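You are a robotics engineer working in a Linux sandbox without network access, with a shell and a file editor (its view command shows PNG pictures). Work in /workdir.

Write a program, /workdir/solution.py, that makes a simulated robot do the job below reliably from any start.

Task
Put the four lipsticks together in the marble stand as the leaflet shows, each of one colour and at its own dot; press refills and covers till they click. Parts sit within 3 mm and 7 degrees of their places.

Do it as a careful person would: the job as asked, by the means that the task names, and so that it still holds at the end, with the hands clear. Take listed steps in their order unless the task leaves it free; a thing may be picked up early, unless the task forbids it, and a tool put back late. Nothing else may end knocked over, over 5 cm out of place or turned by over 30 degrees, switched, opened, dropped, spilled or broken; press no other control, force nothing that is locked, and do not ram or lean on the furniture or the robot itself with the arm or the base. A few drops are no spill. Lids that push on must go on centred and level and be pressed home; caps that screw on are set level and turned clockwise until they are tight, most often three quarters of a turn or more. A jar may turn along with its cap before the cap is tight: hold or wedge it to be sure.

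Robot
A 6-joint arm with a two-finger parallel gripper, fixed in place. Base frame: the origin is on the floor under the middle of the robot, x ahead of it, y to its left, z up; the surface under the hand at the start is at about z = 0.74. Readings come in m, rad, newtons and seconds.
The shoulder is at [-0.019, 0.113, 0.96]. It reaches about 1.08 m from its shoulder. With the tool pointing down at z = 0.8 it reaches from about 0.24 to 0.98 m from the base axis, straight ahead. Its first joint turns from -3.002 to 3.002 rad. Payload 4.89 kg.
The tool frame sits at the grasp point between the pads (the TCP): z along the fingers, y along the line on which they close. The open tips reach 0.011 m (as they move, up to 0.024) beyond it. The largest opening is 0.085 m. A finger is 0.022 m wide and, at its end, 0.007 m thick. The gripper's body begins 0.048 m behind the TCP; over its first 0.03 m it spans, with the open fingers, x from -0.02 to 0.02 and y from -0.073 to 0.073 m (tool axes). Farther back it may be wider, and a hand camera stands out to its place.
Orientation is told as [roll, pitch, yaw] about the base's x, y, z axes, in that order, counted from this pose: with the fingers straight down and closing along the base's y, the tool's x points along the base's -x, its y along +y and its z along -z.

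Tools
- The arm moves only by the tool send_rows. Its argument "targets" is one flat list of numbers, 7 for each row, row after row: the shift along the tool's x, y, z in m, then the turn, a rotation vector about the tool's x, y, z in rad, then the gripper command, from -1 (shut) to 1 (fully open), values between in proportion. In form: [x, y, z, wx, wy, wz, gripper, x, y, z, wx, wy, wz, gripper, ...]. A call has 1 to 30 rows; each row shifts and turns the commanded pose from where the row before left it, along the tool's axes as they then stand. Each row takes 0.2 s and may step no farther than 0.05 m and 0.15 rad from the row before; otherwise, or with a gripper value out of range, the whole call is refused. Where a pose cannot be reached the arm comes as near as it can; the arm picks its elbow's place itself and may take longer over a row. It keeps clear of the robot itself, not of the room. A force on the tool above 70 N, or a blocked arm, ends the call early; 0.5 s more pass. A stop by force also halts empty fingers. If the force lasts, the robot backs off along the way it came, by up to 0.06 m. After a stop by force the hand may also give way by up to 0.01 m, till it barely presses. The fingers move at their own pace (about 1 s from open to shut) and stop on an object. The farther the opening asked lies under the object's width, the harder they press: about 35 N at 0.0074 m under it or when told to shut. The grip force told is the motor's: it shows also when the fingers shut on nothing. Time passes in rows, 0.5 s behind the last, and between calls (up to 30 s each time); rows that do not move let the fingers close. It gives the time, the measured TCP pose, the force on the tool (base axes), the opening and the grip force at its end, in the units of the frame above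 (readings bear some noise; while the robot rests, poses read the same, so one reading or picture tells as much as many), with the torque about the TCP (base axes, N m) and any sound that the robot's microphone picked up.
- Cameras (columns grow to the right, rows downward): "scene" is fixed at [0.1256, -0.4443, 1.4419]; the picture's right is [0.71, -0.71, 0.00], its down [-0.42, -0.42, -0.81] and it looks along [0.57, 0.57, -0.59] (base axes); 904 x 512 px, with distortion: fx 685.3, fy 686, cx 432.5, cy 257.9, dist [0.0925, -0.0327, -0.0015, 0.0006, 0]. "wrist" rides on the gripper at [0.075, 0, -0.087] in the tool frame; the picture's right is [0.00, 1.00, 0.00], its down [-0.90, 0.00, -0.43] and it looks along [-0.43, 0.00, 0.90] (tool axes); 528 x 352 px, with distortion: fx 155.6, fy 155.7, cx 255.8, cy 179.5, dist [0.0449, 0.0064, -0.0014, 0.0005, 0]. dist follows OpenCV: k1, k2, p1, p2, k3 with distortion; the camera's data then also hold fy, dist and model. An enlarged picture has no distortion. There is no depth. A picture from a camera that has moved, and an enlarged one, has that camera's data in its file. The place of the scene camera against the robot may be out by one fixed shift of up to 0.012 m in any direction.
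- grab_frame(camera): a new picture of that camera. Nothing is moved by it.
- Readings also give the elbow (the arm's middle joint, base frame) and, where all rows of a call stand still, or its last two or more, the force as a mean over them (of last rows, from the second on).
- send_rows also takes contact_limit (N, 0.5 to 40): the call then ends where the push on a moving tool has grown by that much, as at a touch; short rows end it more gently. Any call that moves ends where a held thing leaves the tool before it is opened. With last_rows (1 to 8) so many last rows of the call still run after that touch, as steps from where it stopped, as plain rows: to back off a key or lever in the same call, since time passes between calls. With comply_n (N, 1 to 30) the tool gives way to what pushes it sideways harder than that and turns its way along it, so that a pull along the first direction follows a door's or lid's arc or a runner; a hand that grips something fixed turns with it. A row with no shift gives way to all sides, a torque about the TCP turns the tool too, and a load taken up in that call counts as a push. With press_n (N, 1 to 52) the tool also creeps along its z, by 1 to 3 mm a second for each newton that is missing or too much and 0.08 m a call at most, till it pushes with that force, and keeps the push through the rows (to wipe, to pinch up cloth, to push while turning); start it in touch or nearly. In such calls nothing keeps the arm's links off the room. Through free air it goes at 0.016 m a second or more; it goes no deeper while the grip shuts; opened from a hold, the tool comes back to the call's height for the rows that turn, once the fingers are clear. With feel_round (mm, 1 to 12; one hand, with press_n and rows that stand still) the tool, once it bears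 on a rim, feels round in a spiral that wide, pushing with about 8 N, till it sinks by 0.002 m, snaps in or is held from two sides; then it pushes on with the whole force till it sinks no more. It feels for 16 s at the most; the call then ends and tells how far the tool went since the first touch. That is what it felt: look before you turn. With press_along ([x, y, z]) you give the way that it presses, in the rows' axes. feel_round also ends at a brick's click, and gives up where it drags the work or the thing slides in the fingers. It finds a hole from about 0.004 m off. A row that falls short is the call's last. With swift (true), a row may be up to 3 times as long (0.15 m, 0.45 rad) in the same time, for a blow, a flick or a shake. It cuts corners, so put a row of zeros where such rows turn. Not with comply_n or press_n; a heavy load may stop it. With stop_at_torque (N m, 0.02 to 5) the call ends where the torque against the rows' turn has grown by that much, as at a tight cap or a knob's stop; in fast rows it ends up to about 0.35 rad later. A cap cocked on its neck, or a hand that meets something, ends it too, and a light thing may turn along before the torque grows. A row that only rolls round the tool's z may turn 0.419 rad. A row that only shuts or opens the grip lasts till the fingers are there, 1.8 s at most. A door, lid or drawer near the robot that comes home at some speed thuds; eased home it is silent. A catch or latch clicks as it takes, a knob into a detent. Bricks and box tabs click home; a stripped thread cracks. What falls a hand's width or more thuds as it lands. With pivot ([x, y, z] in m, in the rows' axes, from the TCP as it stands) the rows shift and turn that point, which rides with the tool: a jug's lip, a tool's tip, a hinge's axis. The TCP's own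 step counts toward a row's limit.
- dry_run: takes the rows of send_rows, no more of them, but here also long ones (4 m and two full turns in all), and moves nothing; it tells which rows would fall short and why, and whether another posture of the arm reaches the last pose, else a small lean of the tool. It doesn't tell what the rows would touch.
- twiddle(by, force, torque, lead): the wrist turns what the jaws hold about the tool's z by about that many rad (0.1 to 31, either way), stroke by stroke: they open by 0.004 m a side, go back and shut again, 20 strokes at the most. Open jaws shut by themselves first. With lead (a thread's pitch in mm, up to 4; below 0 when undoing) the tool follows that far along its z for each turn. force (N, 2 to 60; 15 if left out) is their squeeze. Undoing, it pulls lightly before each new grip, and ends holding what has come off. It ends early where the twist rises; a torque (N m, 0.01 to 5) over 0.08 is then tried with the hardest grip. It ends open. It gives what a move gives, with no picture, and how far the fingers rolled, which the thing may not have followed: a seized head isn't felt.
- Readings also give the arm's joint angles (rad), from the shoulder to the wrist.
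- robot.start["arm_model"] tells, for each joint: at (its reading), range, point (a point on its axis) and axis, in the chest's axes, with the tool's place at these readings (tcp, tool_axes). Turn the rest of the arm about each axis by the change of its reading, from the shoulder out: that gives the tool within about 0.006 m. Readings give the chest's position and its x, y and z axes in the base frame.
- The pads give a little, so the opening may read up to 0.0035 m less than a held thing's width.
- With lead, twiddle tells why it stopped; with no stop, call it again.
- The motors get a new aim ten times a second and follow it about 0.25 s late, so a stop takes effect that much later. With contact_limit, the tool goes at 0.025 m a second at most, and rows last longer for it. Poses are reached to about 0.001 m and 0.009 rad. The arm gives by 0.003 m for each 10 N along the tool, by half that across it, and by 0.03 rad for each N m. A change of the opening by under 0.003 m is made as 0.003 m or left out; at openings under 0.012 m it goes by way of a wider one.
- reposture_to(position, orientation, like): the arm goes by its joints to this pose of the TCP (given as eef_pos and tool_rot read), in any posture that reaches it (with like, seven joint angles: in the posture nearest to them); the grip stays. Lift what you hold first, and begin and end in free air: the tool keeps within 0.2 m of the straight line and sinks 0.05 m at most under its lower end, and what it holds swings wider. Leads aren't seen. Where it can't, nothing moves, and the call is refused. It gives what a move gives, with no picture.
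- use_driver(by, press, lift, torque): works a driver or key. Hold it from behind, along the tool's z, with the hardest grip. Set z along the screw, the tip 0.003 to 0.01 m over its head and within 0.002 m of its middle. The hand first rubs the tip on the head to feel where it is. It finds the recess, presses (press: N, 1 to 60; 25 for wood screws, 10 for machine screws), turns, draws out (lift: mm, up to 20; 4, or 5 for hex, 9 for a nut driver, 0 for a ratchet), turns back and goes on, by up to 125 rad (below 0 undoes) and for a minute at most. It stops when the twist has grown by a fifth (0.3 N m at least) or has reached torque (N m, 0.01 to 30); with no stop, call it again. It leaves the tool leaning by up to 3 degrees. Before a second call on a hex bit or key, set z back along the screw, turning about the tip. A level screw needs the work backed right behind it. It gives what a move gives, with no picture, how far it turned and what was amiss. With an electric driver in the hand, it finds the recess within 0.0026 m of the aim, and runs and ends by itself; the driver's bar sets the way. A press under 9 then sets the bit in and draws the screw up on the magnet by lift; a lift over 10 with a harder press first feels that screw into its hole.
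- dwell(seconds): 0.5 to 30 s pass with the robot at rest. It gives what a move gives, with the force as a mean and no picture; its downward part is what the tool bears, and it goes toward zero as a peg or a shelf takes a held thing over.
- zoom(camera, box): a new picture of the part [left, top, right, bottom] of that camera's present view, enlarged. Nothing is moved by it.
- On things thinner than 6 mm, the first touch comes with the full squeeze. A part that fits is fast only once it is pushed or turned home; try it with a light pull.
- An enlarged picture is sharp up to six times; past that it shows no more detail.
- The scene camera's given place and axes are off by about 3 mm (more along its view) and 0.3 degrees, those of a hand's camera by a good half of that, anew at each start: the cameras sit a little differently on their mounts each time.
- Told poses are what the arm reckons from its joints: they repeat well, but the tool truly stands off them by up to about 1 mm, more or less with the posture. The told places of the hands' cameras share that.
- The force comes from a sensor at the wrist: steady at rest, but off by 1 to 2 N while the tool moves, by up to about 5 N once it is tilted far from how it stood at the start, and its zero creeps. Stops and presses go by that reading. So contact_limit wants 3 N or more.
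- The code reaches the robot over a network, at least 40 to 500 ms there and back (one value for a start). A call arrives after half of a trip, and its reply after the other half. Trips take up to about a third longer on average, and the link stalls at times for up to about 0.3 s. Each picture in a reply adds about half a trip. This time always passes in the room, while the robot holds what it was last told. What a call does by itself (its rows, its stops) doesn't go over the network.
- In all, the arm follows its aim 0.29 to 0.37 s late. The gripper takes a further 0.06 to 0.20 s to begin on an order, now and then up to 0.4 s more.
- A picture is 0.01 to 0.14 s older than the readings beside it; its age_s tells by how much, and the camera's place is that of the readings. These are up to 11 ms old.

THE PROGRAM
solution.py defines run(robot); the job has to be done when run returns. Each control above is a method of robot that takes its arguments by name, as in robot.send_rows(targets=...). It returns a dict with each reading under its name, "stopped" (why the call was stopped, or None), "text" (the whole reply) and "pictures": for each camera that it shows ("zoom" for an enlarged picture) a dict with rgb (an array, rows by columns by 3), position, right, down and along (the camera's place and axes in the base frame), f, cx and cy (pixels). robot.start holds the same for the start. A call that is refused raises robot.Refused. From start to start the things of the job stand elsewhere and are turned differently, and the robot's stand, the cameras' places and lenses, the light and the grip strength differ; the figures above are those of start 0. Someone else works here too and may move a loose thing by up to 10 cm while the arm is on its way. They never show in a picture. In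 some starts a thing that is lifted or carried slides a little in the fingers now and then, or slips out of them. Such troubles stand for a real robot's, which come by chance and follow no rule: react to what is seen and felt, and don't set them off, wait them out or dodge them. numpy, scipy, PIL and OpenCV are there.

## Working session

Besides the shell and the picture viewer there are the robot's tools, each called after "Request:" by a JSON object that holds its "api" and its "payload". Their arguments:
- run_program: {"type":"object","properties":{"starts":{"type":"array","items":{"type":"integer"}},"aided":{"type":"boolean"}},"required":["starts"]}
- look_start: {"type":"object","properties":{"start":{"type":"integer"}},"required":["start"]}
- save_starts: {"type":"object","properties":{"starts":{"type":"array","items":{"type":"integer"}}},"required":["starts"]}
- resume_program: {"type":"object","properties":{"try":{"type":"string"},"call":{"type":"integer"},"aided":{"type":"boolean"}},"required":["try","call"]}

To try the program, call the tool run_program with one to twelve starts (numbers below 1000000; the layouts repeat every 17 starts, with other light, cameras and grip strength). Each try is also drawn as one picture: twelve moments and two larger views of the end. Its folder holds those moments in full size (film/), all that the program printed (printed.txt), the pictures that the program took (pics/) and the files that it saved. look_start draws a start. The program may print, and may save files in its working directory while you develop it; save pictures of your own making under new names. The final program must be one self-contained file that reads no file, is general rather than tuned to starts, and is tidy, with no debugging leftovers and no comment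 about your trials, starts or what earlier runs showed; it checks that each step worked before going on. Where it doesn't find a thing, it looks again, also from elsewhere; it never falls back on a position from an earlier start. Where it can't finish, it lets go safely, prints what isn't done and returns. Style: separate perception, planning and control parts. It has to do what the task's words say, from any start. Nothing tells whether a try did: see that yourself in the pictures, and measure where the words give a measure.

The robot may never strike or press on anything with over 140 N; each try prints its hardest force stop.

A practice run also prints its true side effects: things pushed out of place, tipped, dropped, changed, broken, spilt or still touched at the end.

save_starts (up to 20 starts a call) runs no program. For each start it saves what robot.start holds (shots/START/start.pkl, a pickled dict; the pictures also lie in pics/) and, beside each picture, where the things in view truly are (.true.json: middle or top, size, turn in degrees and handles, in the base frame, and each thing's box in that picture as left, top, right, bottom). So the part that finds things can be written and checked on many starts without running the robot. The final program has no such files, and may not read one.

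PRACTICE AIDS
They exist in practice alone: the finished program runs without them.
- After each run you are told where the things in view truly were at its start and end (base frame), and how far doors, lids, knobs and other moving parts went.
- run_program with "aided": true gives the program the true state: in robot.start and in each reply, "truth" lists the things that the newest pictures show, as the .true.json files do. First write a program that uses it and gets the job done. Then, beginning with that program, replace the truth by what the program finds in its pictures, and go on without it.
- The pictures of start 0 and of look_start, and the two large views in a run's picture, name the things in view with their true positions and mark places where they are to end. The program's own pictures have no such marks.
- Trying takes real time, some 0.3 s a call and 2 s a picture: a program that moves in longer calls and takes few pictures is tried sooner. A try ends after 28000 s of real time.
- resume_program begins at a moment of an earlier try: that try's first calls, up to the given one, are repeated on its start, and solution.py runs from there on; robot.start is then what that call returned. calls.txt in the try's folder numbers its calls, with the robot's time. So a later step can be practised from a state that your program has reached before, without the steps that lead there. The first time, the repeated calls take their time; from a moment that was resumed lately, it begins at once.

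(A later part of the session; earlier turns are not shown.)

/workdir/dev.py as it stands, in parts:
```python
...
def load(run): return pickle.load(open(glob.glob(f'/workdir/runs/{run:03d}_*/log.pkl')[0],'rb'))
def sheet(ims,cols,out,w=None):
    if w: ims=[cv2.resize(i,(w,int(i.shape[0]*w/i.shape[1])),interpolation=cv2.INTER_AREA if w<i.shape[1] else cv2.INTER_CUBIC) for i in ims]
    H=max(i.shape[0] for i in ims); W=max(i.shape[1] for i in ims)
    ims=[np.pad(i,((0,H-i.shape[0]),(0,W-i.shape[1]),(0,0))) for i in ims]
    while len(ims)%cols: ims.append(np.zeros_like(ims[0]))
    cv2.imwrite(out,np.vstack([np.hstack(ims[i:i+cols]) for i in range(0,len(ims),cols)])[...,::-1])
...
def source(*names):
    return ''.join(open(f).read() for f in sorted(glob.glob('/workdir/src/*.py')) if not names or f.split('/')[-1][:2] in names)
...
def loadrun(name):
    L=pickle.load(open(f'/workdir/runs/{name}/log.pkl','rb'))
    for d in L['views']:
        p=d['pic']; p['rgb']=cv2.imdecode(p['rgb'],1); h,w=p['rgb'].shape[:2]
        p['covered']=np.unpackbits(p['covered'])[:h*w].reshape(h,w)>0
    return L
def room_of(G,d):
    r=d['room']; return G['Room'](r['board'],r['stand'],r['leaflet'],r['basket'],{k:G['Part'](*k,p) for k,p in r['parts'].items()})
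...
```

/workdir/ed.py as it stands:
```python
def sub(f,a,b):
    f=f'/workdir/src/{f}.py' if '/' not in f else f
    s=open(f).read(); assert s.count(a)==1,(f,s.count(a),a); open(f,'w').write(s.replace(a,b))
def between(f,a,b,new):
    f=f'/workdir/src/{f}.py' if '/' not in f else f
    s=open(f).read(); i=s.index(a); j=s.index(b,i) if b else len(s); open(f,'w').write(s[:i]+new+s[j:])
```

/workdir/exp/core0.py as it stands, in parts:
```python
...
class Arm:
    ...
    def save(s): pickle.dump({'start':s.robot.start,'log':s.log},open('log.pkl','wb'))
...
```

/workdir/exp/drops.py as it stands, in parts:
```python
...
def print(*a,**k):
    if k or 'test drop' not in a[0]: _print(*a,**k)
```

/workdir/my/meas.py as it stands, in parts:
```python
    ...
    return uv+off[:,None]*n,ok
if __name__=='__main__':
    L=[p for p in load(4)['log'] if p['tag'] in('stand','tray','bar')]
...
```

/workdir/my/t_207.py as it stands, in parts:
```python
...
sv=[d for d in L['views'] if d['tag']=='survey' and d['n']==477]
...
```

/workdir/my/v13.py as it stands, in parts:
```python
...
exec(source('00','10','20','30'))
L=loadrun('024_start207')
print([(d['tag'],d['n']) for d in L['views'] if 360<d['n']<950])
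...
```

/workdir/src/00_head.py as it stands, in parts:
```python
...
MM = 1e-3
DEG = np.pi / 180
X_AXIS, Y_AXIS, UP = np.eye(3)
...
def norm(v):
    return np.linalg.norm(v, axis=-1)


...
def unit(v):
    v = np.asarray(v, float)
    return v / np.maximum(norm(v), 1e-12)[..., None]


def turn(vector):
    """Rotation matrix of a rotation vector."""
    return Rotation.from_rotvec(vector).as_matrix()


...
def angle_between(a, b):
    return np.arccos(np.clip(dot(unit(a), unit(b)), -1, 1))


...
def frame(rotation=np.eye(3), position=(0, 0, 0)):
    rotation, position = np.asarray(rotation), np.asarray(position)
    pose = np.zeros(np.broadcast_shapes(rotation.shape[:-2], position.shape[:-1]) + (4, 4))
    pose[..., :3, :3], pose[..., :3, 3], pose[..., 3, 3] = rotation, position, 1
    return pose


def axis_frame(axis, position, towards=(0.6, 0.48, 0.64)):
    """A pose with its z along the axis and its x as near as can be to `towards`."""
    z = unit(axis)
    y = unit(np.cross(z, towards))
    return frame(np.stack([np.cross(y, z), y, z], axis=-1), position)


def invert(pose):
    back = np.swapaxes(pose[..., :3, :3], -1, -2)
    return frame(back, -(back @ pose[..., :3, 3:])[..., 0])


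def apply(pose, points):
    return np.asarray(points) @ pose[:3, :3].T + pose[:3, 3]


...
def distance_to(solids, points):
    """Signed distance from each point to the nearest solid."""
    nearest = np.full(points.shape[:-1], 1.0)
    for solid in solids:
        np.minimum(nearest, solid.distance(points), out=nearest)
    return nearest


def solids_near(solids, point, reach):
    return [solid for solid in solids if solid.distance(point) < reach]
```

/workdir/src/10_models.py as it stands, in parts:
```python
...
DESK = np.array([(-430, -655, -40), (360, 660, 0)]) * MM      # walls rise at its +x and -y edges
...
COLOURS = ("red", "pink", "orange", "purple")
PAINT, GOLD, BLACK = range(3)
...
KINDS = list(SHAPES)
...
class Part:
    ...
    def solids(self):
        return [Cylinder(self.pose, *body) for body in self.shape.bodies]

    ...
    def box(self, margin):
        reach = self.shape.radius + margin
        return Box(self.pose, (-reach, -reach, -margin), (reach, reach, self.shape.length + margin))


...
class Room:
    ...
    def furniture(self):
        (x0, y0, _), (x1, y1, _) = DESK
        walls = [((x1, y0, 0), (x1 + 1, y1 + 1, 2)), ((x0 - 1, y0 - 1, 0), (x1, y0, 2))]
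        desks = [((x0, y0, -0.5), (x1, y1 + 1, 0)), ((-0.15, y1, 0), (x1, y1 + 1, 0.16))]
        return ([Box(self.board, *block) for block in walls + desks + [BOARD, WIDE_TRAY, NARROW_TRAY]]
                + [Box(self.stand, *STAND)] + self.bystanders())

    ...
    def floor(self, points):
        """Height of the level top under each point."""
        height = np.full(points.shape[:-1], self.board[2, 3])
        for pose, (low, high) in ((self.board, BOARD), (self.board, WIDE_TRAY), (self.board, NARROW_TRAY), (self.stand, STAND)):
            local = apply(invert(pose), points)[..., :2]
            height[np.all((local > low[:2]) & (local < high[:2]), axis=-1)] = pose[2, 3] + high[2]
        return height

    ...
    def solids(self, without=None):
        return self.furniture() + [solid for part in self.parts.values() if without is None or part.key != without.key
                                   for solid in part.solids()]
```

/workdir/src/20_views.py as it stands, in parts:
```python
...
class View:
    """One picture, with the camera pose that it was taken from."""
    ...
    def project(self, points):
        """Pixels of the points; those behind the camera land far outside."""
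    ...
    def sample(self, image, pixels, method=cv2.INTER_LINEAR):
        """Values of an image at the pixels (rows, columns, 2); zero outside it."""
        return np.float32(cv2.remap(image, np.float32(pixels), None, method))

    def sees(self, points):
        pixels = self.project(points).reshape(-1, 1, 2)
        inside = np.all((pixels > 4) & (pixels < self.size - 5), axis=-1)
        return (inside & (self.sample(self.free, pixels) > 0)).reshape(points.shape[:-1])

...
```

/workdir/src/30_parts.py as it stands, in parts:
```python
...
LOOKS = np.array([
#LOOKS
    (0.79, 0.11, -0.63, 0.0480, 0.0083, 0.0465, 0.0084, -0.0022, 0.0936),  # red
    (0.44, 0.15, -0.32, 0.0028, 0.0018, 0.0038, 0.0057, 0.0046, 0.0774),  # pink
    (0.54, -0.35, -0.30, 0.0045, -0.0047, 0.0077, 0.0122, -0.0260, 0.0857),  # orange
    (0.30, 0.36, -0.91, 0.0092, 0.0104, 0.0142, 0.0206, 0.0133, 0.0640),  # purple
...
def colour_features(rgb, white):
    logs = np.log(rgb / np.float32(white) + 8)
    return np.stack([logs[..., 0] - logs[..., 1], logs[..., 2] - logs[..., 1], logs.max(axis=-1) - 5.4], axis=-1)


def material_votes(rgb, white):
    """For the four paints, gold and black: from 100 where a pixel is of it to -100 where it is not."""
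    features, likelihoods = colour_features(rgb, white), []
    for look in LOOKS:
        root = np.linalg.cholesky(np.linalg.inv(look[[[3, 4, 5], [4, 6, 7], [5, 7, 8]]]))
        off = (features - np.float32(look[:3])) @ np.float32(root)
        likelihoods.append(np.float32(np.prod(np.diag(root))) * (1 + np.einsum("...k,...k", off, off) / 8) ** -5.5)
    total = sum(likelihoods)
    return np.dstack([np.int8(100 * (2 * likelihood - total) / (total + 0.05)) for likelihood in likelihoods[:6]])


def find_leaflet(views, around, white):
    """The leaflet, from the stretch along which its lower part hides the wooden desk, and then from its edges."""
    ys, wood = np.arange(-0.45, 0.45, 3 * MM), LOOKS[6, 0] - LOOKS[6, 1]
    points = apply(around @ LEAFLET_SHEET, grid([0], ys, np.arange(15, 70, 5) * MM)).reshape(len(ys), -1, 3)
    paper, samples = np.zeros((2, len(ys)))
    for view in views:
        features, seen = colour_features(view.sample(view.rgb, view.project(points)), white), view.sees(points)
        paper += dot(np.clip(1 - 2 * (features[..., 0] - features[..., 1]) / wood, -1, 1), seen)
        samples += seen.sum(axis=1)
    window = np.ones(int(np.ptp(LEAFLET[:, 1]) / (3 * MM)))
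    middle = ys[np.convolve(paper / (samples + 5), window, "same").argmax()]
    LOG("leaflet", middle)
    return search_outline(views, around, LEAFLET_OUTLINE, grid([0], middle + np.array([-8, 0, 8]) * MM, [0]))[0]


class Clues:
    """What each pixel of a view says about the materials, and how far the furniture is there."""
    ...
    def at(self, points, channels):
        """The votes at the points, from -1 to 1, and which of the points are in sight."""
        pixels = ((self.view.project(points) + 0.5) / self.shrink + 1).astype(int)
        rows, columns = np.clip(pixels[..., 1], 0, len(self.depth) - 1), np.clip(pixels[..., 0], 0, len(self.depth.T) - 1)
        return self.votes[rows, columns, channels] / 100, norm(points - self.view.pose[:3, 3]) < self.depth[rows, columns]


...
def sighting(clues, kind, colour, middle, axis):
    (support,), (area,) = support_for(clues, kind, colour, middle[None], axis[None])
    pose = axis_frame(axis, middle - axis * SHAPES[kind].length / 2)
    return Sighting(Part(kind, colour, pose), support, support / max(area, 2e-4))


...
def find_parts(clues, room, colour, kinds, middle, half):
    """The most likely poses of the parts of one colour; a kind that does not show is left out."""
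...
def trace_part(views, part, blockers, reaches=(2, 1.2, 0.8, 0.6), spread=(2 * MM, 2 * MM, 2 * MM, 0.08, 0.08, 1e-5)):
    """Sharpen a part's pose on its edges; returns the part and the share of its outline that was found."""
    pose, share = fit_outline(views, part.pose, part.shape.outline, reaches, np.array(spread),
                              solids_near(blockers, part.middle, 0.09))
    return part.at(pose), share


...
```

View /workdir/my/o.png

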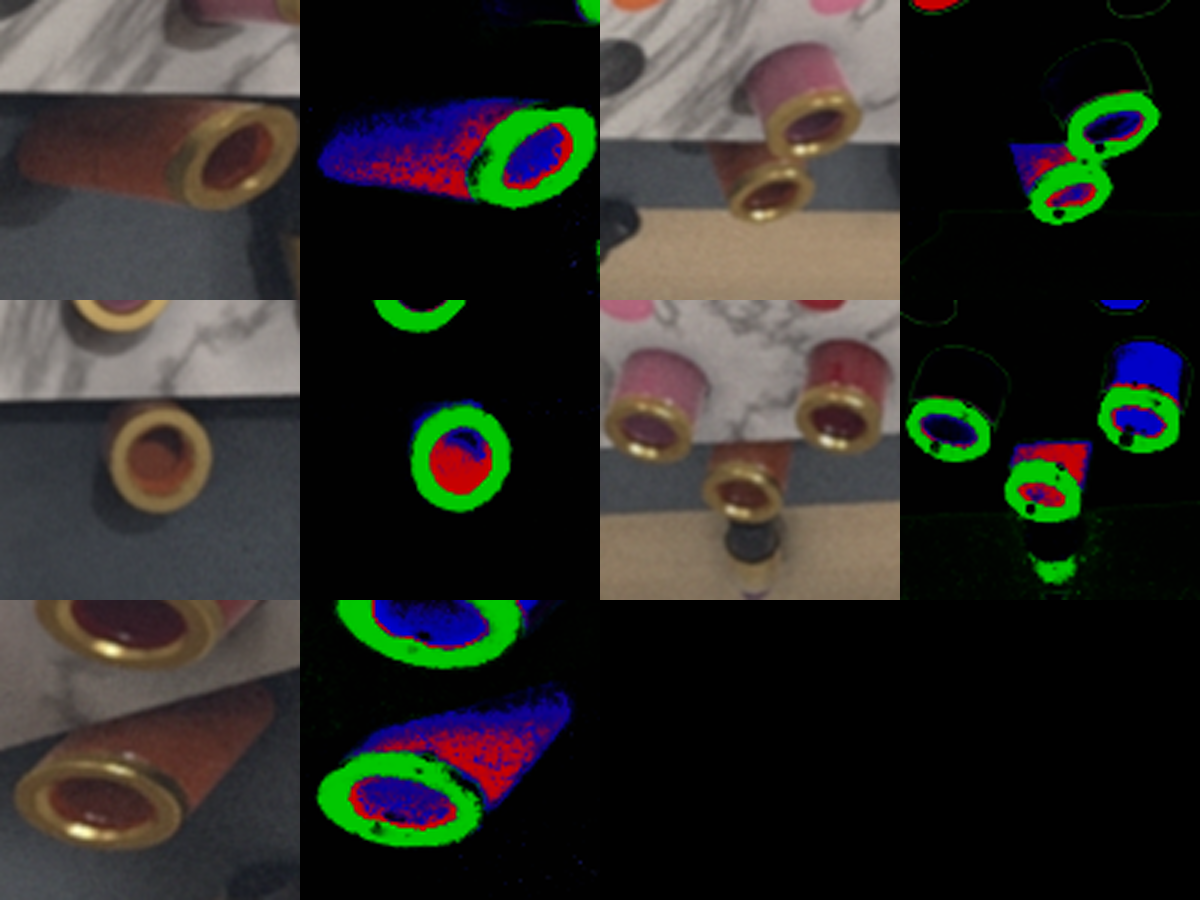

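```bash
cd /workdir; ls my/; cat > my/t_col.py <<'EOF'
from dev import *
def LOG(*a): pass
exec(source('00','10','20','30'))
rnd=np.random.default_rng(0)
out=[]
def take(v,white,room,part,run,tag):
    shape=part.shape; pts,nor,mat=shape.skin
    eye=v.pose[:3,3]; sight=unit(eye-part.middle)
    P=[];M=[]
    for spin in (-0.15,0,0.15):
      for dz in (-MM,0,MM):
        pose=axis_frame(part.axis,part.pose[:3,3],sight)@frame(turn(UP*spin))
        side=np.abs(unit(nor)[:,2])<0.3
        p=apply(pose,pts+UP*dz*(mat==PAINT)[:,None]*side[:,None]); n=unit(nor)@pose[:3,:3].T
        ok=(n@sight>0.45)&v.sees(p)
        rays=p[:,None]+unit(eye-p)[:,None]*(np.arange(3,90,3)*MM)[:,None]
        ok&=distance_to(solids_near(room.solids(without=part),part.middle,0.1),rays).min(1)>1*MM
        ok&=distance_to(part.solids(),rays).min(1)>0
        P.append(p[ok]);M.append(mat[ok])
    P=np.vstack(P);M=np.concatenate(M)
    if len(P)<5: return
    f=colour_features(v.sample(v.rgb,v.project(P)[None])[0],white)
    lab=np.array([COLOURS.index(part.colour),4,5])[M]
    k=rnd.permutation(len(P))[:80]
    out.append(np.column_stack([f,lab,np.full(len(P),run),np.full(len(P),tag)])[k])
for i,f in enumerate(sorted(glob.glob('runs/02[0134]_*/log.pkl'))):
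    r=f.split('/')[1]
    try: L=loadrun(r)
    except Exception as e: print(r,e); continue
    for d in L['views']:
        if d['tag']=='pick':
            room=room_of(globals(),d); part=Part(*d['key'],d['pose']); v=View(d['pic'])
            _,share=trace_part([v],part,room.solids(without=part),(0.8,),[0.4*MM]*3+[1e-3]*3)
            if share>0.7: take(v,L['white'],room,part,i,0)
    if r=='024_start207':
        for d in L['views']:
            if d['tag']=='survey' and d['n'] in(477,585):
                room=room_of(globals(),d); part=Part('case','orange',room.board@frame(position=np.array([41.4,34,8])*MM))
                take(View(d['pic']),L['white'],room,part,i,1)
    del L
D=np.vstack(out); np.save('my/col.npy',D); print(D.shape)
EOF
time ./py my/t_col.py
cat > my/v14.py <<'EOF'
from dev import *
D=np.load('my/col.npy')
cols=[(255,0,0),(255,120,200),(255,150,0),(150,50,255),(200,200,0),(0,200,0)]
ims=[]
for lo,hi in ((-3,-1.3),(-1.3,-1.0),(-1.0,-.75),(-.75,-.5),(-.5,-.25),(-.25,1)):
    im=np.zeros((420,480,3),np.uint8)
    S=D[(D[:,2]>lo)&(D[:,2]<=hi)]; S=S[np.random.permutation(len(S))[:15000]]
    for x in S:
        cv2.circle(im,(int((x[0]+.2)*300),int((.7-x[1])*300)),1 if x[5] else 0,(255,255,255) if x[5] and x[3]==2 else cols[int(x[3])],-1)
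    cv2.putText(im,f'{lo} {hi}',(5,20),0,.6,(255,255,255)); ims.append(im)
sheet(ims,3,'my/o.png')
EOF
./py my/v14.py
```

```text
a.png
b.png
boards.pkl
c.py
c2.py
carries.pkl
carries.py
dims.py
drops.py
found.pkl
g.py
hard.py
held.pkl
heldset.py
lf.py
lf2.py
lf3.py
m1.py
meas.py
meas2.py
mkboards.py
mkrooms.py
o.png
o1.txt
p1.txt
p2.txt
prof.py
s.py
sheet0.png
sheet1.png
sheet2.png
sheet3.png
slips.py
t_207.py
t_board.py
t_carry.py
t_find.py
t_held.py
t_insp.py
t_leaf.py
t_leaf2.py
t_plan.py
t_stand.py
train.py
v.py
v1.py
v10.py
v11.py
v12.py
v13.py
v2.py
v3.py
v4.py
v5.py
v6.py
v7.py
v8.py
v9.py
z.py
(196704, 6)
real	1m37.325s
user	1m34.923s
sys	0m2.034s
```

View /workdir/my/o.png

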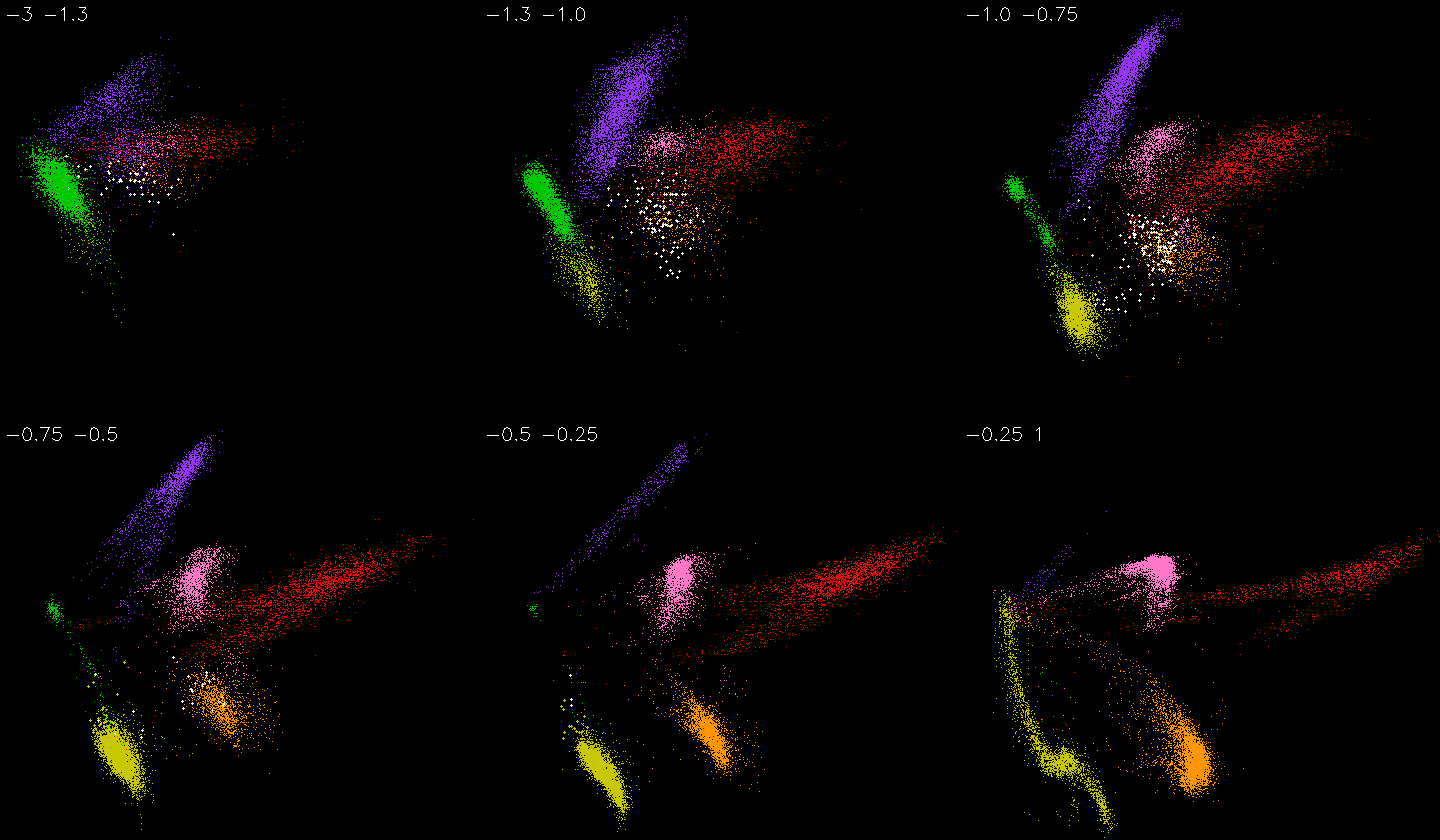

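```bash
cd /workdir; cat my/train.py; cat my/t_find.py
```

```text
from dev import *
exec(source('00','10','20','30'))
np.set_printoptions(precision=3,suppress=True,linewidth=200)
TC=[('case',c) for c in COLOURS]+[(k,c) for c in COLOURS for k in('refill','cover')]
RES=pickle.load(open('my/found.pkl','rb'))
D=[[] for _ in range(9)]; rnd=np.random.default_rng(0)
for s in RES:
  L=survey(s,globals()); room=Room.around(L['board']); room.stand=L['stand']
  white=measure_white(L['survey'],room.board); furn=room.furniture()
  parts=[]
  for key,t in zip(TC,L['truth']):
    if key in RES[s]:
      p=Part(*key,RES[s][key])
      if norm(p.middle-t['centre'])<0.004 and abs(angle_between(p.axis,UP)/DEG-t['tilt'])<8: parts.append(p)
  cents=np.array([t['centre'] for t in L['truth']])
  for v in L['survey']:
    cam=v.pose[:3,3]
    def vis(P,extra=()):
        d=np.min([b.entry(cam,unit(P-cam)) for b in furn],0)
        ok=v.sees(P)&(norm(P-cam)<d+1e-3)
        if len(extra): ok&=distance_to(extra,P[:,None]+unit(cam-P)[:,None]*(np.arange(3,90,3)*MM)[:,None]).min(1)>1.5e-3
        return ok
    def feats(P): return colour_features(v.sample(v.rgb,v.project(P)[None])[0],white)
    for p in parts:
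      pts,nr,mat=p.shape.skin; sight=unit(cam-p.middle); T=axis_frame(p.axis,p.pose[:3,3],sight)
      P=apply(T,pts); w=(nr@T[:3,:3].T)@sight
      ok=vis(P,[x for q in parts if q is not p for x in q.solids()])&(w/norm(nr)>0.3)&(rnd.random(len(w))<w/12e-6)
      if p.kind=='cover': ok&=mat!=GOLD
      if p.kind=='refill': ok&=pts[:,2]<0.055
      for m,ch in enumerate((COLOURS.index(p.colour),4,5)):
        if (ok&(mat==m)).any(): D[ch].append(feats(P[ok&(mat==m)]))
    P=(cents[:,None]+rnd.uniform(-.05,.05,(12,60,3))).reshape(-1,3); P[:,2]=room.floor(P)
    good=np.array([any(norm(p.middle-c)<.004 for p in parts) for c in cents])
    P=P[norm(P[:,None]-cents[None,~good]).min(1,initial=1)>.06]
    P=P[vis(P,[x for q in parts for x in q.solids()])]
    h=P[:,2]-room.board[2,3]
    for ch,m in((6,h<.004),(7,(h>.004)&(h<.01)),(8,(h>.01)&(h<.025))):
        if m.any(): D[ch].append(feats(P[m]))
rows=[]
for ch,d in enumerate(D):
    X=np.vstack(d); mu=np.median(X,0); C=np.cov(X.T)
    for _ in range(30):
        m=np.einsum('ni,ij,nj->n',X-mu,np.linalg.inv(C),X-mu); w=11/(8+m)
        mu=(w[:,None]*X).sum(0)/w.sum(); C=((w[:,None]*(X-mu)).T@(X-mu))/len(X)+np.diag([2e-4,2e-4,.005])
    print(ch,len(X),mu,np.sqrt(np.diag(C)))
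    rows.append((*mu,C[0,0],C[0,1],C[0,2],C[1,1],C[1,2],C[2,2]))
names='red pink orange purple gold black wood slate white'.split()
s=open('src/30_parts.py').read(); a,b=s.index('#LOOKS\n')+7,s.index('#END')
s=s[:a]+''.join('    ('+', '.join(f'{x:.2f}' for x in r[:3])+', '+', '.join(f'{x:.4f}' for x in r[3:])+f'),  # {n}\n' for r,n in zip(rows,names))+s[b:]
open('src/30_parts.py','w').write(s)
from dev import *
exec(source('00','10','20','30'))
np.set_printoptions(precision=1,suppress=True,linewidth=200)
TC=[('case',c) for c in COLOURS]+[(k,c) for c in COLOURS for k in('refill','cover')]
try: RES=pickle.load(open('my/found.pkl','rb'))
except: RES={}
for s in map(int,sys.argv[1:]):
  L=survey(s,globals()); room=Room.around(L['board']); room.stand=L['stand']
  t0=time.time()
  white=measure_white(L['survey'],room.board)
  clues=[Clues(v,white,room.furniture()) for v in L['survey']]; t1=time.time()
  F={}
  for c in COLOURS:
    for f in find_parts(clues,room,c,list(SHAPES),room.board[:3,3],(0.3,0.6)): F[f.part.kind,c]=f
  out=[]
  assert len(L['truth'])==12
  for key,t in zip(TC,L['truth']):
    assert key[0] in t['name']
    if key not in F: out.append('MISSING'); continue
    p=F[key].part
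    out.append(f"{norm(p.middle-t['centre'])*1e3:.1f}/{angle_between(p.axis,UP)/DEG-t['tilt']:.0f}/{F[key].share:.2f}")
  print(s,round(t1-t0,1),round(time.time()-t1,1),' '.join(out))
  RES[s]={k:f.part.pose for k,f in F.items()}
pickle.dump(RES,open('my/found.pkl','wb'))
```

```bash
cd /workdir; cat > my/train2.py <<'EOF'
from dev import *
exec(source('00','10','20','30'))
np.set_printoptions(precision=2,suppress=True,linewidth=200)
D=np.load('my/col.npy')
rows=[]
for ch,cut in enumerate((-0.95,-0.7,-0.7,-1.15,-0.85)):
    X=D[(D[:,3]==ch)&(D[:,2]<cut)&(D[:,2]>-1.7)][:,:3]; mu=np.median(X,0); C=np.cov(X.T)
    for _ in range(30):
        m=np.einsum('ni,ij,nj->n',X-mu,np.linalg.inv(C),X-mu); w=11/(8+m)
        mu=(w[:,None]*X).sum(0)/w.sum(); C=((w[:,None]*(X-mu)).T@(X-mu))/len(X)+np.diag([2e-4,2e-4,.01])
    print(ch,len(X),(D[:,3]==ch).sum(),mu,np.sqrt(np.diag(C)))
    rows.append((*mu,C[0,0],C[0,1],C[0,2],C[1,1],C[1,2],C[2,2]))
for r,n in zip(rows,'red pink orange purple gold'.split()): print('    ('+', '.join(f'{x:.2f}' for x in r[:3])+', '+', '.join(f'{x:.4f}' for x in r[3:])+f'),  # {n}')
def lik(f,look):
    look=np.array(look); root=np.linalg.cholesky(np.linalg.inv(look[[[3, 4, 5], [4, 6, 7], [5, 7, 8]]])); off=(f-look[:3])@root
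    return np.prod(np.diag(root))*(1+(off**2).sum(-1)/8)**-5.5
for w in (0,0.3,0.6):
    Lk=np.array([lik(D[:,:3],l) for l in LOOKS]); 
    for k,r in enumerate(rows): Lk[k]+=w*lik(D[:,:3],r)
    T=Lk.sum(0); V=(2*Lk-T)/(T+.05); own=V[D[:,3].astype(int),np.arange(len(D))]
    print('w',w,'special',own[(D[:,5]==1)&(D[:,3]==2)].mean())
    for ch in range(6): print('  ',ch,np.array([own[(D[:,3]==ch)&(D[:,2]>lo)&(D[:,2]<=hi)].mean() if ((D[:,3]==ch)&(D[:,2]>lo)&(D[:,2]<=hi)).sum()>30 else np.nan for lo,hi in ((-3,-1.3),(-1.3,-1.0),(-1.0,-.75),(-.75,-.5),(-.5,-.25),(-.25,1))]),round(own[D[:,3]==ch].mean(),3))
EOF
./py my/train2.py
```

```text
0 4616 24864 [ 0.59  0.2  -1.18] [0.17 0.06 0.21]
1 6559 32208 [ 0.44  0.18 -0.92] [0.07 0.09 0.21]
2 4461 28901 [ 0.49 -0.11 -0.93] [0.1  0.1  0.22]
3 5807 27253 [ 0.23  0.32 -1.3 ] [0.08 0.11 0.16]
4 4820 54644 [ 0.17 -0.29 -0.98] [0.05 0.08 0.17]
    (0.59, 0.20, -1.18, 0.0304, 0.0027, 0.0242, 0.0040, -0.0023, 0.0452),  # red
    (0.44, 0.18, -0.92, 0.0049, 0.0001, 0.0056, 0.0073, -0.0032, 0.0453),  # pink
    (0.49, -0.11, -0.93, 0.0098, -0.0052, 0.0106, 0.0105, -0.0168, 0.0476),  # orange
    (0.23, 0.32, -1.30, 0.0064, 0.0029, 0.0052, 0.0121, 0.0019, 0.0253),  # purple
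    (0.17, -0.29, -0.98, 0.0022, -0.0026, 0.0037, 0.0071, -0.0095, 0.0294),  # gold
w 0 special -0.04848681058923423
   0 [0.12 0.87 0.89 0.89 0.96 0.76] 0.852
   1 [-0.84 -0.27  0.32  0.79  0.96  0.95] 0.764
   2 [-0.84 -0.26  0.48  0.93  0.98  0.94] 0.844
   3 [ 0.69  0.94  0.98  0.97  0.89 -0.41] 0.921
   4 [-0.93  0.04  0.93  0.99  1.    0.62] 0.901
   5 [ 0.86  0.68 -0.23 -0.89 -0.98   nan] 0.643
w 0.3 special 0.31631839877836726
   0 [0.25 0.79 0.81 0.85 0.95 0.75] 0.817
   1 [-0.68  0.23  0.52  0.81  0.96  0.95] 0.817
   2 [-0.59  0.37  0.79  0.95  0.98  0.94] 0.899
   3 [ 0.67  0.9   0.95  0.96  0.88 -0.42] 0.897
   4 [-0.69  0.68  0.97  0.99  1.    0.62] 0.924
   5 [ 0.84  0.66 -0.25 -0.89 -0.98   nan] 0.623
w 0.6 special 0.38978623816181923
   0 [0.26 0.77 0.77 0.82 0.95 0.74] 0.798
   1 [-0.67  0.27  0.56  0.82  0.96  0.95] 0.826
   2 [-0.55  0.48  0.84  0.95  0.98  0.94] 0.909
   3 [ 0.67  0.88  0.94  0.96  0.87 -0.43] 0.883
   4 [-0.59  0.77  0.98  0.99  1.    0.62] 0.928
   5 [ 0.82  0.65 -0.26 -0.89 -0.98   nan] 0.609
```

```bash
cd /workdir; cp -r src /tmp/src_before; cat > /tmp/e2.py <<'EOF'
from ed import *
sub('30_parts','''#END
])
''','''#END
])
SHADED_LOOKS = np.array([
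    (0.59, 0.20, -1.18, 0.0304, 0.0027, 0.0242, 0.0040, -0.0023, 0.0452),  # red
    (0.44, 0.18, -0.92, 0.0049, 0.0001, 0.0056, 0.0073, -0.0032, 0.0453),  # pink
    (0.49, -0.11, -0.93, 0.0098, -0.0052, 0.0106, 0.0105, -0.0168, 0.0476),  # orange
    (0.23, 0.32, -1.30, 0.0064, 0.0029, 0.0052, 0.0121, 0.0019, 0.0253),  # purple
    (0.17, -0.29, -0.98, 0.0022, -0.0026, 0.0037, 0.0071, -0.0095, 0.0294),  # gold
])
WOOD_WARMTH = 0.28      # log(R/B)
''')
between('30_parts','def material_votes','    total = sum(likelihoods)','''def likelihood_of(look, features):
    root = np.linalg.cholesky(np.linalg.inv(look[[[3, 4, 5], [4, 6, 7], [5, 7, 8]]]))
    off = (features - np.float32(look[:3])) @ np.float32(root)
    return np.float32(np.prod(np.diag(root))) * (1 + np.einsum("...k,...k", off, off) / 8) ** -5.5


def material_votes(rgb, white):
    """For the four paints, gold and black: from 100 where a pixel is of it to -100 where it is not."""
    features = colour_features(rgb, white)
    likelihoods = [likelihood_of(look, features) for look in LOOKS]
    for likelihood, look in zip(likelihoods, SHADED_LOOKS):
        likelihood += 0.35 * likelihood_of(look, features)
''')
sub('30_parts','''    ys, wood = np.arange(-0.45, 0.45, 3 * MM), LOOKS[6, 0] - LOOKS[6, 1]
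''','''    ys = np.arange(-0.45, 0.45, 3 * MM)
''')
sub('30_parts','features[..., 1]) / wood, -1','features[..., 1]) / WOOD_WARMTH, -1')
EOF
./py /tmp/e2.py
cat > my/t_surv.py <<'EOF'
from dev import *
import sys
def LOG(*a): pass
exec(source('00','10','20','30'))
SH=SHADED_LOOKS
for r in sys.argv[1:]:
    L=loadrun(r); sv=[d for d in L['views'] if d['tag']=='survey']; sv=[d for d in sv if d['n']==sv[0]['n']]
    room=room_of(globals(),sv[0]); old=dict(room.parts); room.parts={}
    V=[View(d['pic']) for d in sv]; del L['views']
    middle, half = apply(room.board, DESK.mean(axis=0)), (DESK[1, :2] - DESK[0, :2]) / 2
    res=[]
    for SHADED_LOOKS in (SH[:0],SH):
        clues=[Clues(v,L['white'],room.furniture()) for v in V]
        res.append({s.part.key:s for c in COLOURS for s in find_parts(clues,room,c,KINDS,middle,half)})
    a,b=res
    print(r,len(a),len(b),'min share',round(min(s.share for s in a.values()),2),round(min(s.share for s in b.values()),2),'mean',round(np.mean([s.share for s in a.values()]),2),round(np.mean([s.share for s in b.values()]),2),
      [(k,round(norm(a[k].part.middle-b[k].part.middle)*1e3),round(angle_between(a[k].part.axis,b[k].part.axis)/DEG)) for k in a if k in b and (norm(a[k].part.middle-b[k].part.middle)>4*MM or angle_between(a[k].part.axis,b[k].part.axis)>.3)],flush=True)
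EOF
(./py my/t_surv.py 023_start10{0,1,2,3,4,5,6,7,8,9} 023_start11{2,3} > /tmp/a.txt &  ./py my/t_surv.py 021_start{14,15,17,18,19,3,30,6,8,9} > /tmp/b.txt; wait); cat /tmp/a.txt /tmp/b.txt; ./py my/t_207.py | head -8
```

```text
023_start100 12 12 min share 0.63 0.61 mean 0.79 0.79 []
023_start101 12 12 min share 0.38 0.37 mean 0.71 0.71 []
023_start102 12 12 min share 0.53 0.51 mean 0.79 0.79 []
023_start103 12 12 min share 0.58 0.47 mean 0.74 0.73 []
023_start104 12 12 min share 0.4 0.44 mean 0.71 0.7 []
023_start105 12 12 min share 0.56 0.6 mean 0.75 0.77 []
023_start106 12 12 min share 0.47 0.46 mean 0.76 0.76 []
023_start107 12 12 min share 0.41 0.29 mean 0.8 0.79 []
023_start108 12 12 min share 0.63 0.69 mean 0.8 0.8 []
023_start109 12 12 min share 0.57 0.47 mean 0.74 0.73 []
023_start112 12 12 min share 0.58 0.61 mean 0.74 0.75 []
023_start113 12 12 min share 0.51 0.54 mean 0.77 0.77 []
021_start14 12 12 min share 0.58 0.56 mean 0.78 0.77 []
021_start15 12 12 min share 0.63 0.63 mean 0.77 0.78 []
021_start17 12 12 min share 0.56 0.47 mean 0.81 0.8 []
021_start18 12 12 min share 0.58 0.47 mean 0.76 0.76 []
021_start19 12 11 min share 0.26 0.55 mean 0.69 0.72 []
021_start3 12 12 min share 0.48 0.51 mean 0.72 0.74 []
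021_start30 12 12 min share 0.43 0.3 mean 0.75 0.74 []
021_start6 12 12 min share 0.65 0.62 mean 0.8 0.8 []
021_start8 12 12 min share 0.49 0.42 mean 0.8 0.8 []
021_start9 12 12 min share 0.66 0.61 mean 0.79 0.77 []
true [42.60199758 33.78175419 26.81413102]
[  78. -243.   24.] [(array([  86., -237.,   19.]), np.float64(-0.09), np.float64(0.78), 2928), (array([  84., -237.,   19.]), np.float64(-0.04), np.float64(0.67), 2548)]
[  98. -227.   16.] [(array([  87., -237.,   18.]), np.float64(-0.1), np.float64(0.75), 2825), (array([  84., -238.,   19.]), np.float64(-0.08), np.float64(0.67), 2572)]
[ -2. 345.  16.] []
[46. 37. 24.] [(array([42., 35., 26.]), np.float64(1.0), np.float64(0.35), 715), (array([41., 36., 25.]), np.float64(-0.99), np.float64(-0.07), -120)]
[  58. -227.   34.] [(array([  75., -240.,   18.]), np.float64(0.06), np.float64(0.38), 1399), (array([  81., -239.,   19.]), np.float64(-0.22), np.float64(0.68), 2505)]
[-26. -19.  42.] []
[ 102. -251.    8.] [(array([  87., -238.,   16.]), np.float64(-0.3), np.float64(0.67), 2434), (array([  85., -237.,   18.]), np.float64(0.11), np.float64(0.6), 2257)]
```

```bash
cd /workdir; grep -n "SHADED_LOOKS\|WOOD_WARMTH" src/*.py; cat > my/t_surv2.py <<'EOF'
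from dev import *
import sys
def LOG(*a): pass
exec(source('00','10','20','30'))
SH=SHADED_LOOKS; ims=[]
for r in sys.argv[1:]:
    L=loadrun(r); sv=[d for d in L['views'] if d['tag']=='survey']; sv=[d for d in sv if d['n']==sv[0]['n']]
    room=room_of(globals(),sv[0]); old=dict(room.parts); room.parts={}
    V=[View(d['pic']) for d in sv]; del L['views']
    C=[]
    for SHADED_LOOKS in (SH[:0],SH): C.append([Clues(v,L['white'],room.furniture()) for v in V])
    sh={k:[sighting(c,*k,p.middle,p.axis).share for c in C] for k,p in old.items()}
    k=min(sh,key=lambda k:sh[k][1]); print(r,k,np.round(sh[k],2),np.round(apply(invert(room.board),old[k].middle)*1e3))
    n=0
    for v,c in zip(V,C[1]):
        p=v.project(old[k].middle).astype(int)
        if c.at(old[k].middle+UP*.01,0)[1] and n<3:
            n+=1; sl=np.s_[max(p[1]-45,0):p[1]+45,max(p[0]-45,0):p[0]+45]
            vo=c.votes[1:-1,1:-1][sl]; pal=np.array([(255,0,0),(255,150,220),(255,140,0),(130,40,255),(200,200,0),(0,160,0)],np.uint8)
            ims+=[cv2.resize(v.rgb[sl],(200,200)),cv2.resize(pal[vo.argmax(2)]*(vo.max(2)>0)[...,None].astype(np.uint8),(200,200))]
    while len(ims)%6: ims.append(np.zeros((200,200,3),np.uint8))
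sheet(ims,6,'my/o.png')
EOF
./py my/t_surv2.py 021_start19 021_start30 023_start107 023_start101 021_start8
```

```text
src/30_parts.py:17:SHADED_LOOKS = np.array([
src/30_parts.py:24:WOOD_WARMTH = 0.28      # log(R/B)
src/30_parts.py:50:    for likelihood, look in zip(likelihoods, SHADED_LOOKS):
src/30_parts.py:63:        paper += dot(np.clip(1 - 2 * (features[..., 0] - features[..., 1]) / WOOD_WARMTH, -1, 1), seen)
021_start19 ('case', 'purple') [0.16 0.04] [-103.  232.   18.]
021_start30 ('case', 'red') [0.34 0.16] [-44. 203.  29.]
023_start107 ('case', 'red') [0.29 0.18] [-45. 147.  29.]
023_start101 ('case', 'red') [0.53 0.37] [105. 232.  18.]
021_start8 ('case', 'red') [0.47 0.4 ] [-79. 190.  26.]
```

View /workdir/my/o.png

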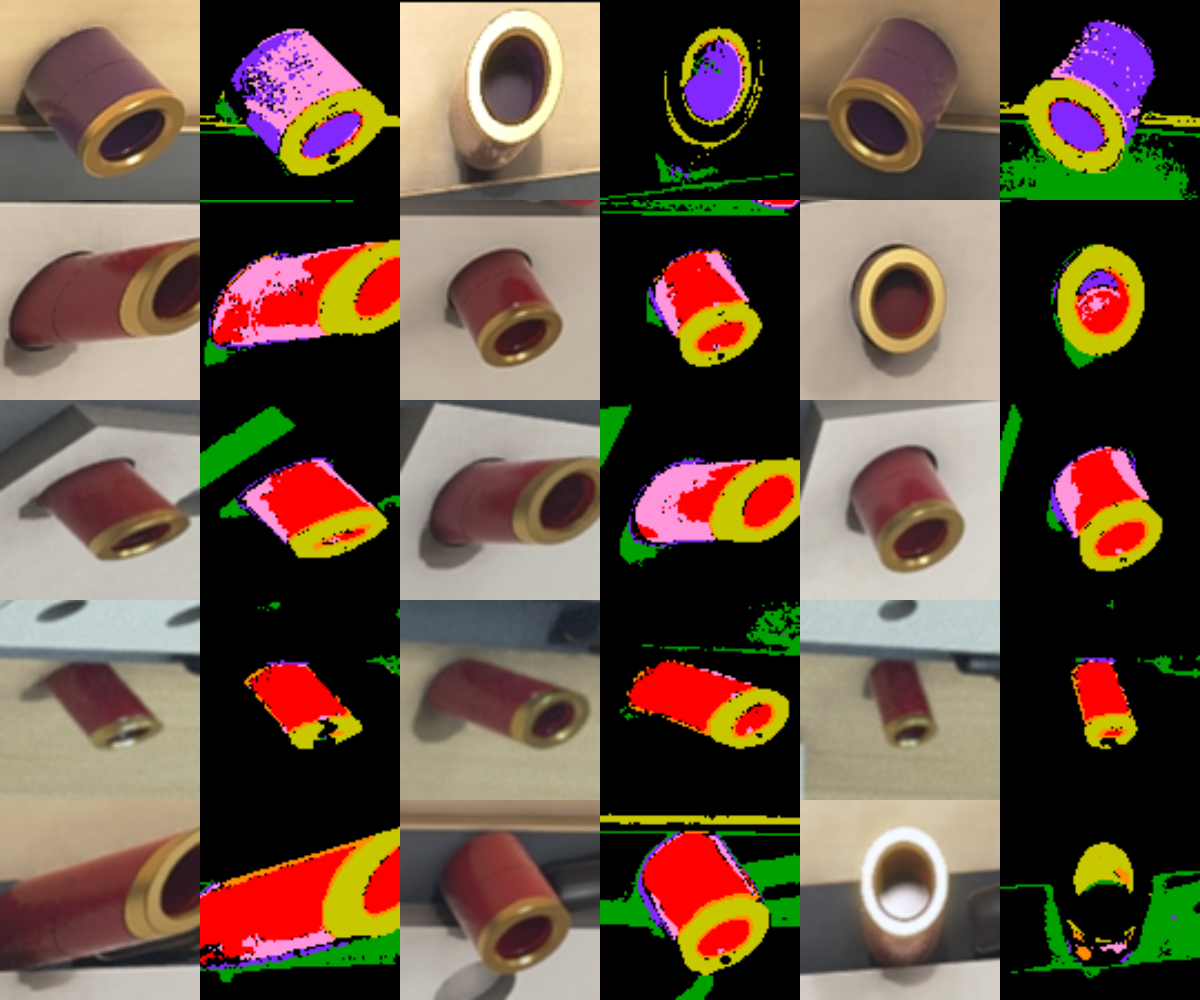

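```bash
cd /workdir; cat > my/t_col2.py <<'EOF'
# per sighting: features, materials and weights as support_for uses them
from dev import *
def LOG(*a): pass
exec(source('00','10','20','30'))
def sample(views,clues,white,part):
    shape=part.shape; points,normals,materials=shape.skin; out=[]
    for v,c in zip(views,clues):
        sight=unit(v.pose[:3,3]-part.middle); T=axis_frame(part.axis,part.pose[:3,3],sight); P=apply(T,points)
        w=np.maximum((sight@T[:3,:3])@normals.T,0)*c.at(P,0)[1]; k=w>0
        if k.any():
            f=colour_features(v.sample(v.rgb,v.project(P[k])[None])[0],white)
            out.append(np.column_stack([f,materials[k],w[k],((sight@T[:3,:3])@unit(normals).T)[k]]))
    return np.float32(np.vstack(out)) if out else None
def material_votes(rgb,white): return np.zeros(rgb.shape[:2]+(1,),np.int8)
S=[];BG=[]; rnd=np.random.default_rng(0)
for i,f in enumerate(sorted(glob.glob('runs/02[0134]_*/log.pkl'))):
    r=f.split('/')[1]; L=loadrun(r); white=L['white']
    for tag in('survey','pick'):
      for n in sorted({d['n'] for d in L['views'] if d['tag']==tag})[:2 if tag=='survey' else 99]:
        ds=[d for d in L['views'] if d['tag']==tag and d['n']==n]; room=room_of(globals(),ds[0]); V=[View(d['pic']) for d in ds]
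        fitted=ds[0]['fitted']
        parts=[p for k,p in room.parts.items() if k not in fitted] if tag=='survey' else [Part(*ds[0]['key'],ds[0]['pose'])]
        if tag=='pick' and trace_part(V,parts[0],room.solids(without=parts[0]),(0.8,),[0.4*MM]*3+[1e-3]*3)[1]<0.7: continue
        if r=='024_start210' and tag=='survey': continue
        if r=='024_start207' and n in(477,585): parts.append(Part('case','orange',room.board@frame(position=np.array([41.4,34,8])*MM)))
        C=[Clues(v,white,room.furniture()+[room.parts[k].box(4*MM) for k in fitted if k in room.parts],2) for v in V]
        for p in parts:
            x=sample(V,C,white,p)
            if x is not None: S.append(dict(run=r,i=i,tag=tag,n=n,key=p.key,x=x))
        if tag=='survey':
            cents=np.array([p.middle for p in room.parts.values()])
            for v,c in zip(V,C):
                P=(cents[:,None]+rnd.uniform(-.06,.06,(len(cents),60,3))).reshape(-1,3); P[:,2]=room.floor(P); P=P[c.at(P,0)[1]]
                if len(P)<3: continue
                P=P[distance_to([s for p in room.parts.values() for s in p.solids()],P[:,None]+unit(v.pose[:3,3]-P)[:,None]*(np.arange(0,90,3)*MM)[:,None]).min(1)>2.5*MM]
                if len(P): BG.append(np.column_stack([colour_features(v.sample(v.rgb,v.project(P)[None])[0],white),P[:,2]-room.board[2,3],np.full(len(P),i)]))
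    del L
pickle.dump((S,np.vstack(BG)),open('my/col2.pkl','wb')); print(len(S),sum(len(s['x']) for s in S),sum(map(len,BG)))
EOF
time ./py my/t_col2.py
```

```text
2173 372481 126340
real	3m1.936s
user	2m59.642s
sys	0m2.324s
```

```bash
cd /workdir; cat > my/train3.py <<'EOF'
from dev import *
exec(source('00','10','20','30'))
np.set_printoptions(precision=2,suppress=True,linewidth=200)
S,BG=pickle.load(open('my/col2.pkl','rb')); rnd=np.random.default_rng(0)
def lik(f,look): return likelihood_of(np.array(look[:9]),f)*(look[9] if len(look)>9 else 1)
def fit(X,K):
    order=np.argsort(X[:,2]); mus=[np.median(X[c],0) for c in np.array_split(order,K)]; Cs=[np.cov(X.T)*.5]*K; pis=np.ones(K)/K
    for _ in range(40):
        M=np.array([np.einsum('ni,ij,nj->n',X-m,np.linalg.inv(C),X-m) for m,C in zip(mus,Cs)])
        P=np.array([p/np.sqrt(np.linalg.det(C)) for p,C in zip(pis,Cs)])[:,None]*(1+M/8)**-5.5; P/=P.sum(0); W=P*11/(8+M)
        mus=[w@X/w.sum() for w in W]; Cs=[((w[:,None]*(X-m)).T@(X-m))/p.sum()+np.diag([3e-4,3e-4,.008]) for w,m,p in zip(W,mus,P)]; pis=P.mean(1)
    return [(*m,C[0,0],C[0,1],C[0,2],C[1,1],C[1,2],C[2,2],p) for m,C,p in zip(mus,Cs,pis)]
def data(sel):
    D=[[] for _ in range(6)]
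    for s in S:
        if not sel(s['i']): continue
        x=s['x']; x=x[(x[:,5]>0.25)&(rnd.random(len(x))<x[:,4]/12e-6)]
        for m,ch in enumerate((COLOURS.index(s['key'][1]),4,5)):
            if m==1 and s['key'][0]=='cover': continue
            D[ch].append(x[x[:,3]==m,:3])
    D=[np.vstack(d) for d in D]; B=BG[[sel(int(i)) for i in BG[:,4]]]; h=B[:,3]
    D+=[B[h<.004,:3],B[(h>.004)&(h<.01),:3],B[(h>.01)&(h<.025),:3]]
    return [np.float64(d[rnd.permutation(len(d))[:15000]]) for d in D]
def votes(f,model):
    Lk=np.array([sum(lik(f,l) for l in comps) for comps in model]); T=Lk.sum(0); return (2*Lk-T)/(T+.05)
def evaluate(name,model_for):
    R=[]
    for s in S:
        x=s['x']; V=votes(x[:,:3],model_for(s['i'])); w=x[:,4]; a=max(w.sum(),2e-4)
        sh=[w@V[np.array([c,4,5])[x[:,3].astype(int)],np.arange(len(x))]/a for c in range(4)]; c=COLOURS.index(s['key'][1])
        R.append((sh[c],max(sh[:c]+sh[c+1:]),s['tag']=='survey'))
    R=np.array(R); bg=np.array([(votes(BG[::5,:3],model_for(0))[c]>0).mean() for c in range(6)])*100
    for t in(1,0):
        r=R[R[:,2]==t]; print(name,'survey' if t else 'pick  ','own',np.sort(r[:,0])[[0,1,2,4,8,16]],round(r[:,0].mean(),2),'wrong',np.sort(r[:,1])[::-1][[0,1,2,4,8]],'margin',np.sort(r[:,0]-r[:,1])[:4],bg if t else '')
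    return R
if __name__=='__main__':
    base=[[l] for l in LOOKS]
    evaluate('old   ',lambda i:base)
    for name,ks in(('og    ',(2,4)),('rogp  ',(0,2,3,4)),('all   ',range(5))):
        m=[[l]+([(*SHADED_LOOKS[k],.35)] if k in ks else []) for k,l in enumerate(LOOKS)]; evaluate(name,lambda i:m)
    for K in(1,2,3):
        M=[[fit(X,K if ch<5 else 1) for ch,X in enumerate(data(lambda i:i%2!=f))] for f in(0,1)]
        evaluate(f'EM{K} cv',lambda i:M[i%2])
EOF
time ./py my/train3.py
```

```text
old    survey own [0.06 0.1  0.15 0.28 0.32 0.44] 0.75 wrong [0.56 0.52 0.51 0.5  0.48] margin [0.1  0.11 0.16 0.19] [0.16 0.29 0.22 0.11 0.11 3.77]
old    pick   own [-0.05 -0.05 -0.03  0.05  0.08  0.23] 0.8 wrong [0.68 0.64 0.6  0.6  0.58] margin [-0.1  -0.1  -0.06 -0.  ] 
og     survey own [0.15 0.23 0.24 0.26 0.35 0.42] 0.75 wrong [0.55 0.52 0.51 0.51 0.49] margin [0.16 0.19 0.19 0.19] [0.15 0.29 0.23 0.11 0.16 3.67]
og     pick   own [-0.05 -0.05 -0.05  0.04  0.08  0.22] 0.8 wrong [0.78 0.64 0.63 0.6  0.59] margin [-0.09 -0.08 -0.06 -0.  ] 
rogp   survey own [0.16 0.2  0.22 0.27 0.36 0.43] 0.75 wrong [0.55 0.52 0.51 0.5  0.48] margin [-0.12  0.19  0.19  0.19] [0.15 0.29 0.23 0.11 0.16 3.65]
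rogp   pick   own [-0.15 -0.13 -0.1  -0.04  0.08  0.24] 0.8 wrong [0.77 0.63 0.62 0.6  0.59] margin [-0.23 -0.19 -0.18 -0.05] 
all    survey own [0.03 0.12 0.16 0.27 0.35 0.42] 0.75 wrong [0.55 0.52 0.51 0.5  0.48] margin [0.18 0.19 0.19 0.19] [0.15 0.3  0.23 0.11 0.16 3.65]
all    pick   own [-0.05  0.04  0.05  0.08  0.17  0.24] 0.8 wrong [0.77 0.63 0.63 0.62 0.59] margin [-0.01 -0.    0.    0.05] 
EM1 cv survey own [-0.1   0.08  0.11  0.26  0.31  0.41] 0.73 wrong [0.54 0.51 0.5  0.49 0.48] margin [0.12 0.18 0.2  0.2 ] [0.16 0.28 0.24 0.11 0.1  3.44]
EM1 cv pick   own [-0.05 -0.02  0.01  0.04  0.08  0.24] 0.79 wrong [0.7  0.66 0.61 0.59 0.59] margin [-0.11 -0.1  -0.07 -0.  ] 
EM2 cv survey own [-0.09  0.1   0.12  0.22  0.27  0.4 ] 0.72 wrong [0.59 0.53 0.51 0.5  0.49] margin [0.03 0.18 0.19 0.2 ] [0.15 0.3  0.23 0.12 0.08 3.44]
EM2 cv pick   own [-0.05 -0.03  0.    0.03  0.08  0.21] 0.78 wrong [0.72 0.66 0.65 0.62 0.6 ] margin [-0.04 -0.04 -0.01 -0.  ] 
EM3 cv survey own [-0.03  0.07  0.07  0.22  0.34  0.4 ] 0.73 wrong [0.58 0.52 0.51 0.5  0.47] margin [0.13 0.18 0.19 0.2 ] [0.15 0.3  0.26 0.1  0.04 3.41]
EM3 cv pick   own [-0.05 -0.02  0.    0.04  0.08  0.22] 0.79 wrong [0.72 0.65 0.65 0.62 0.59] margin [-0.01  0.    0.03  0.04] 
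real	0m10.309s
user	0m10.404s
sys	0m0.092s
```

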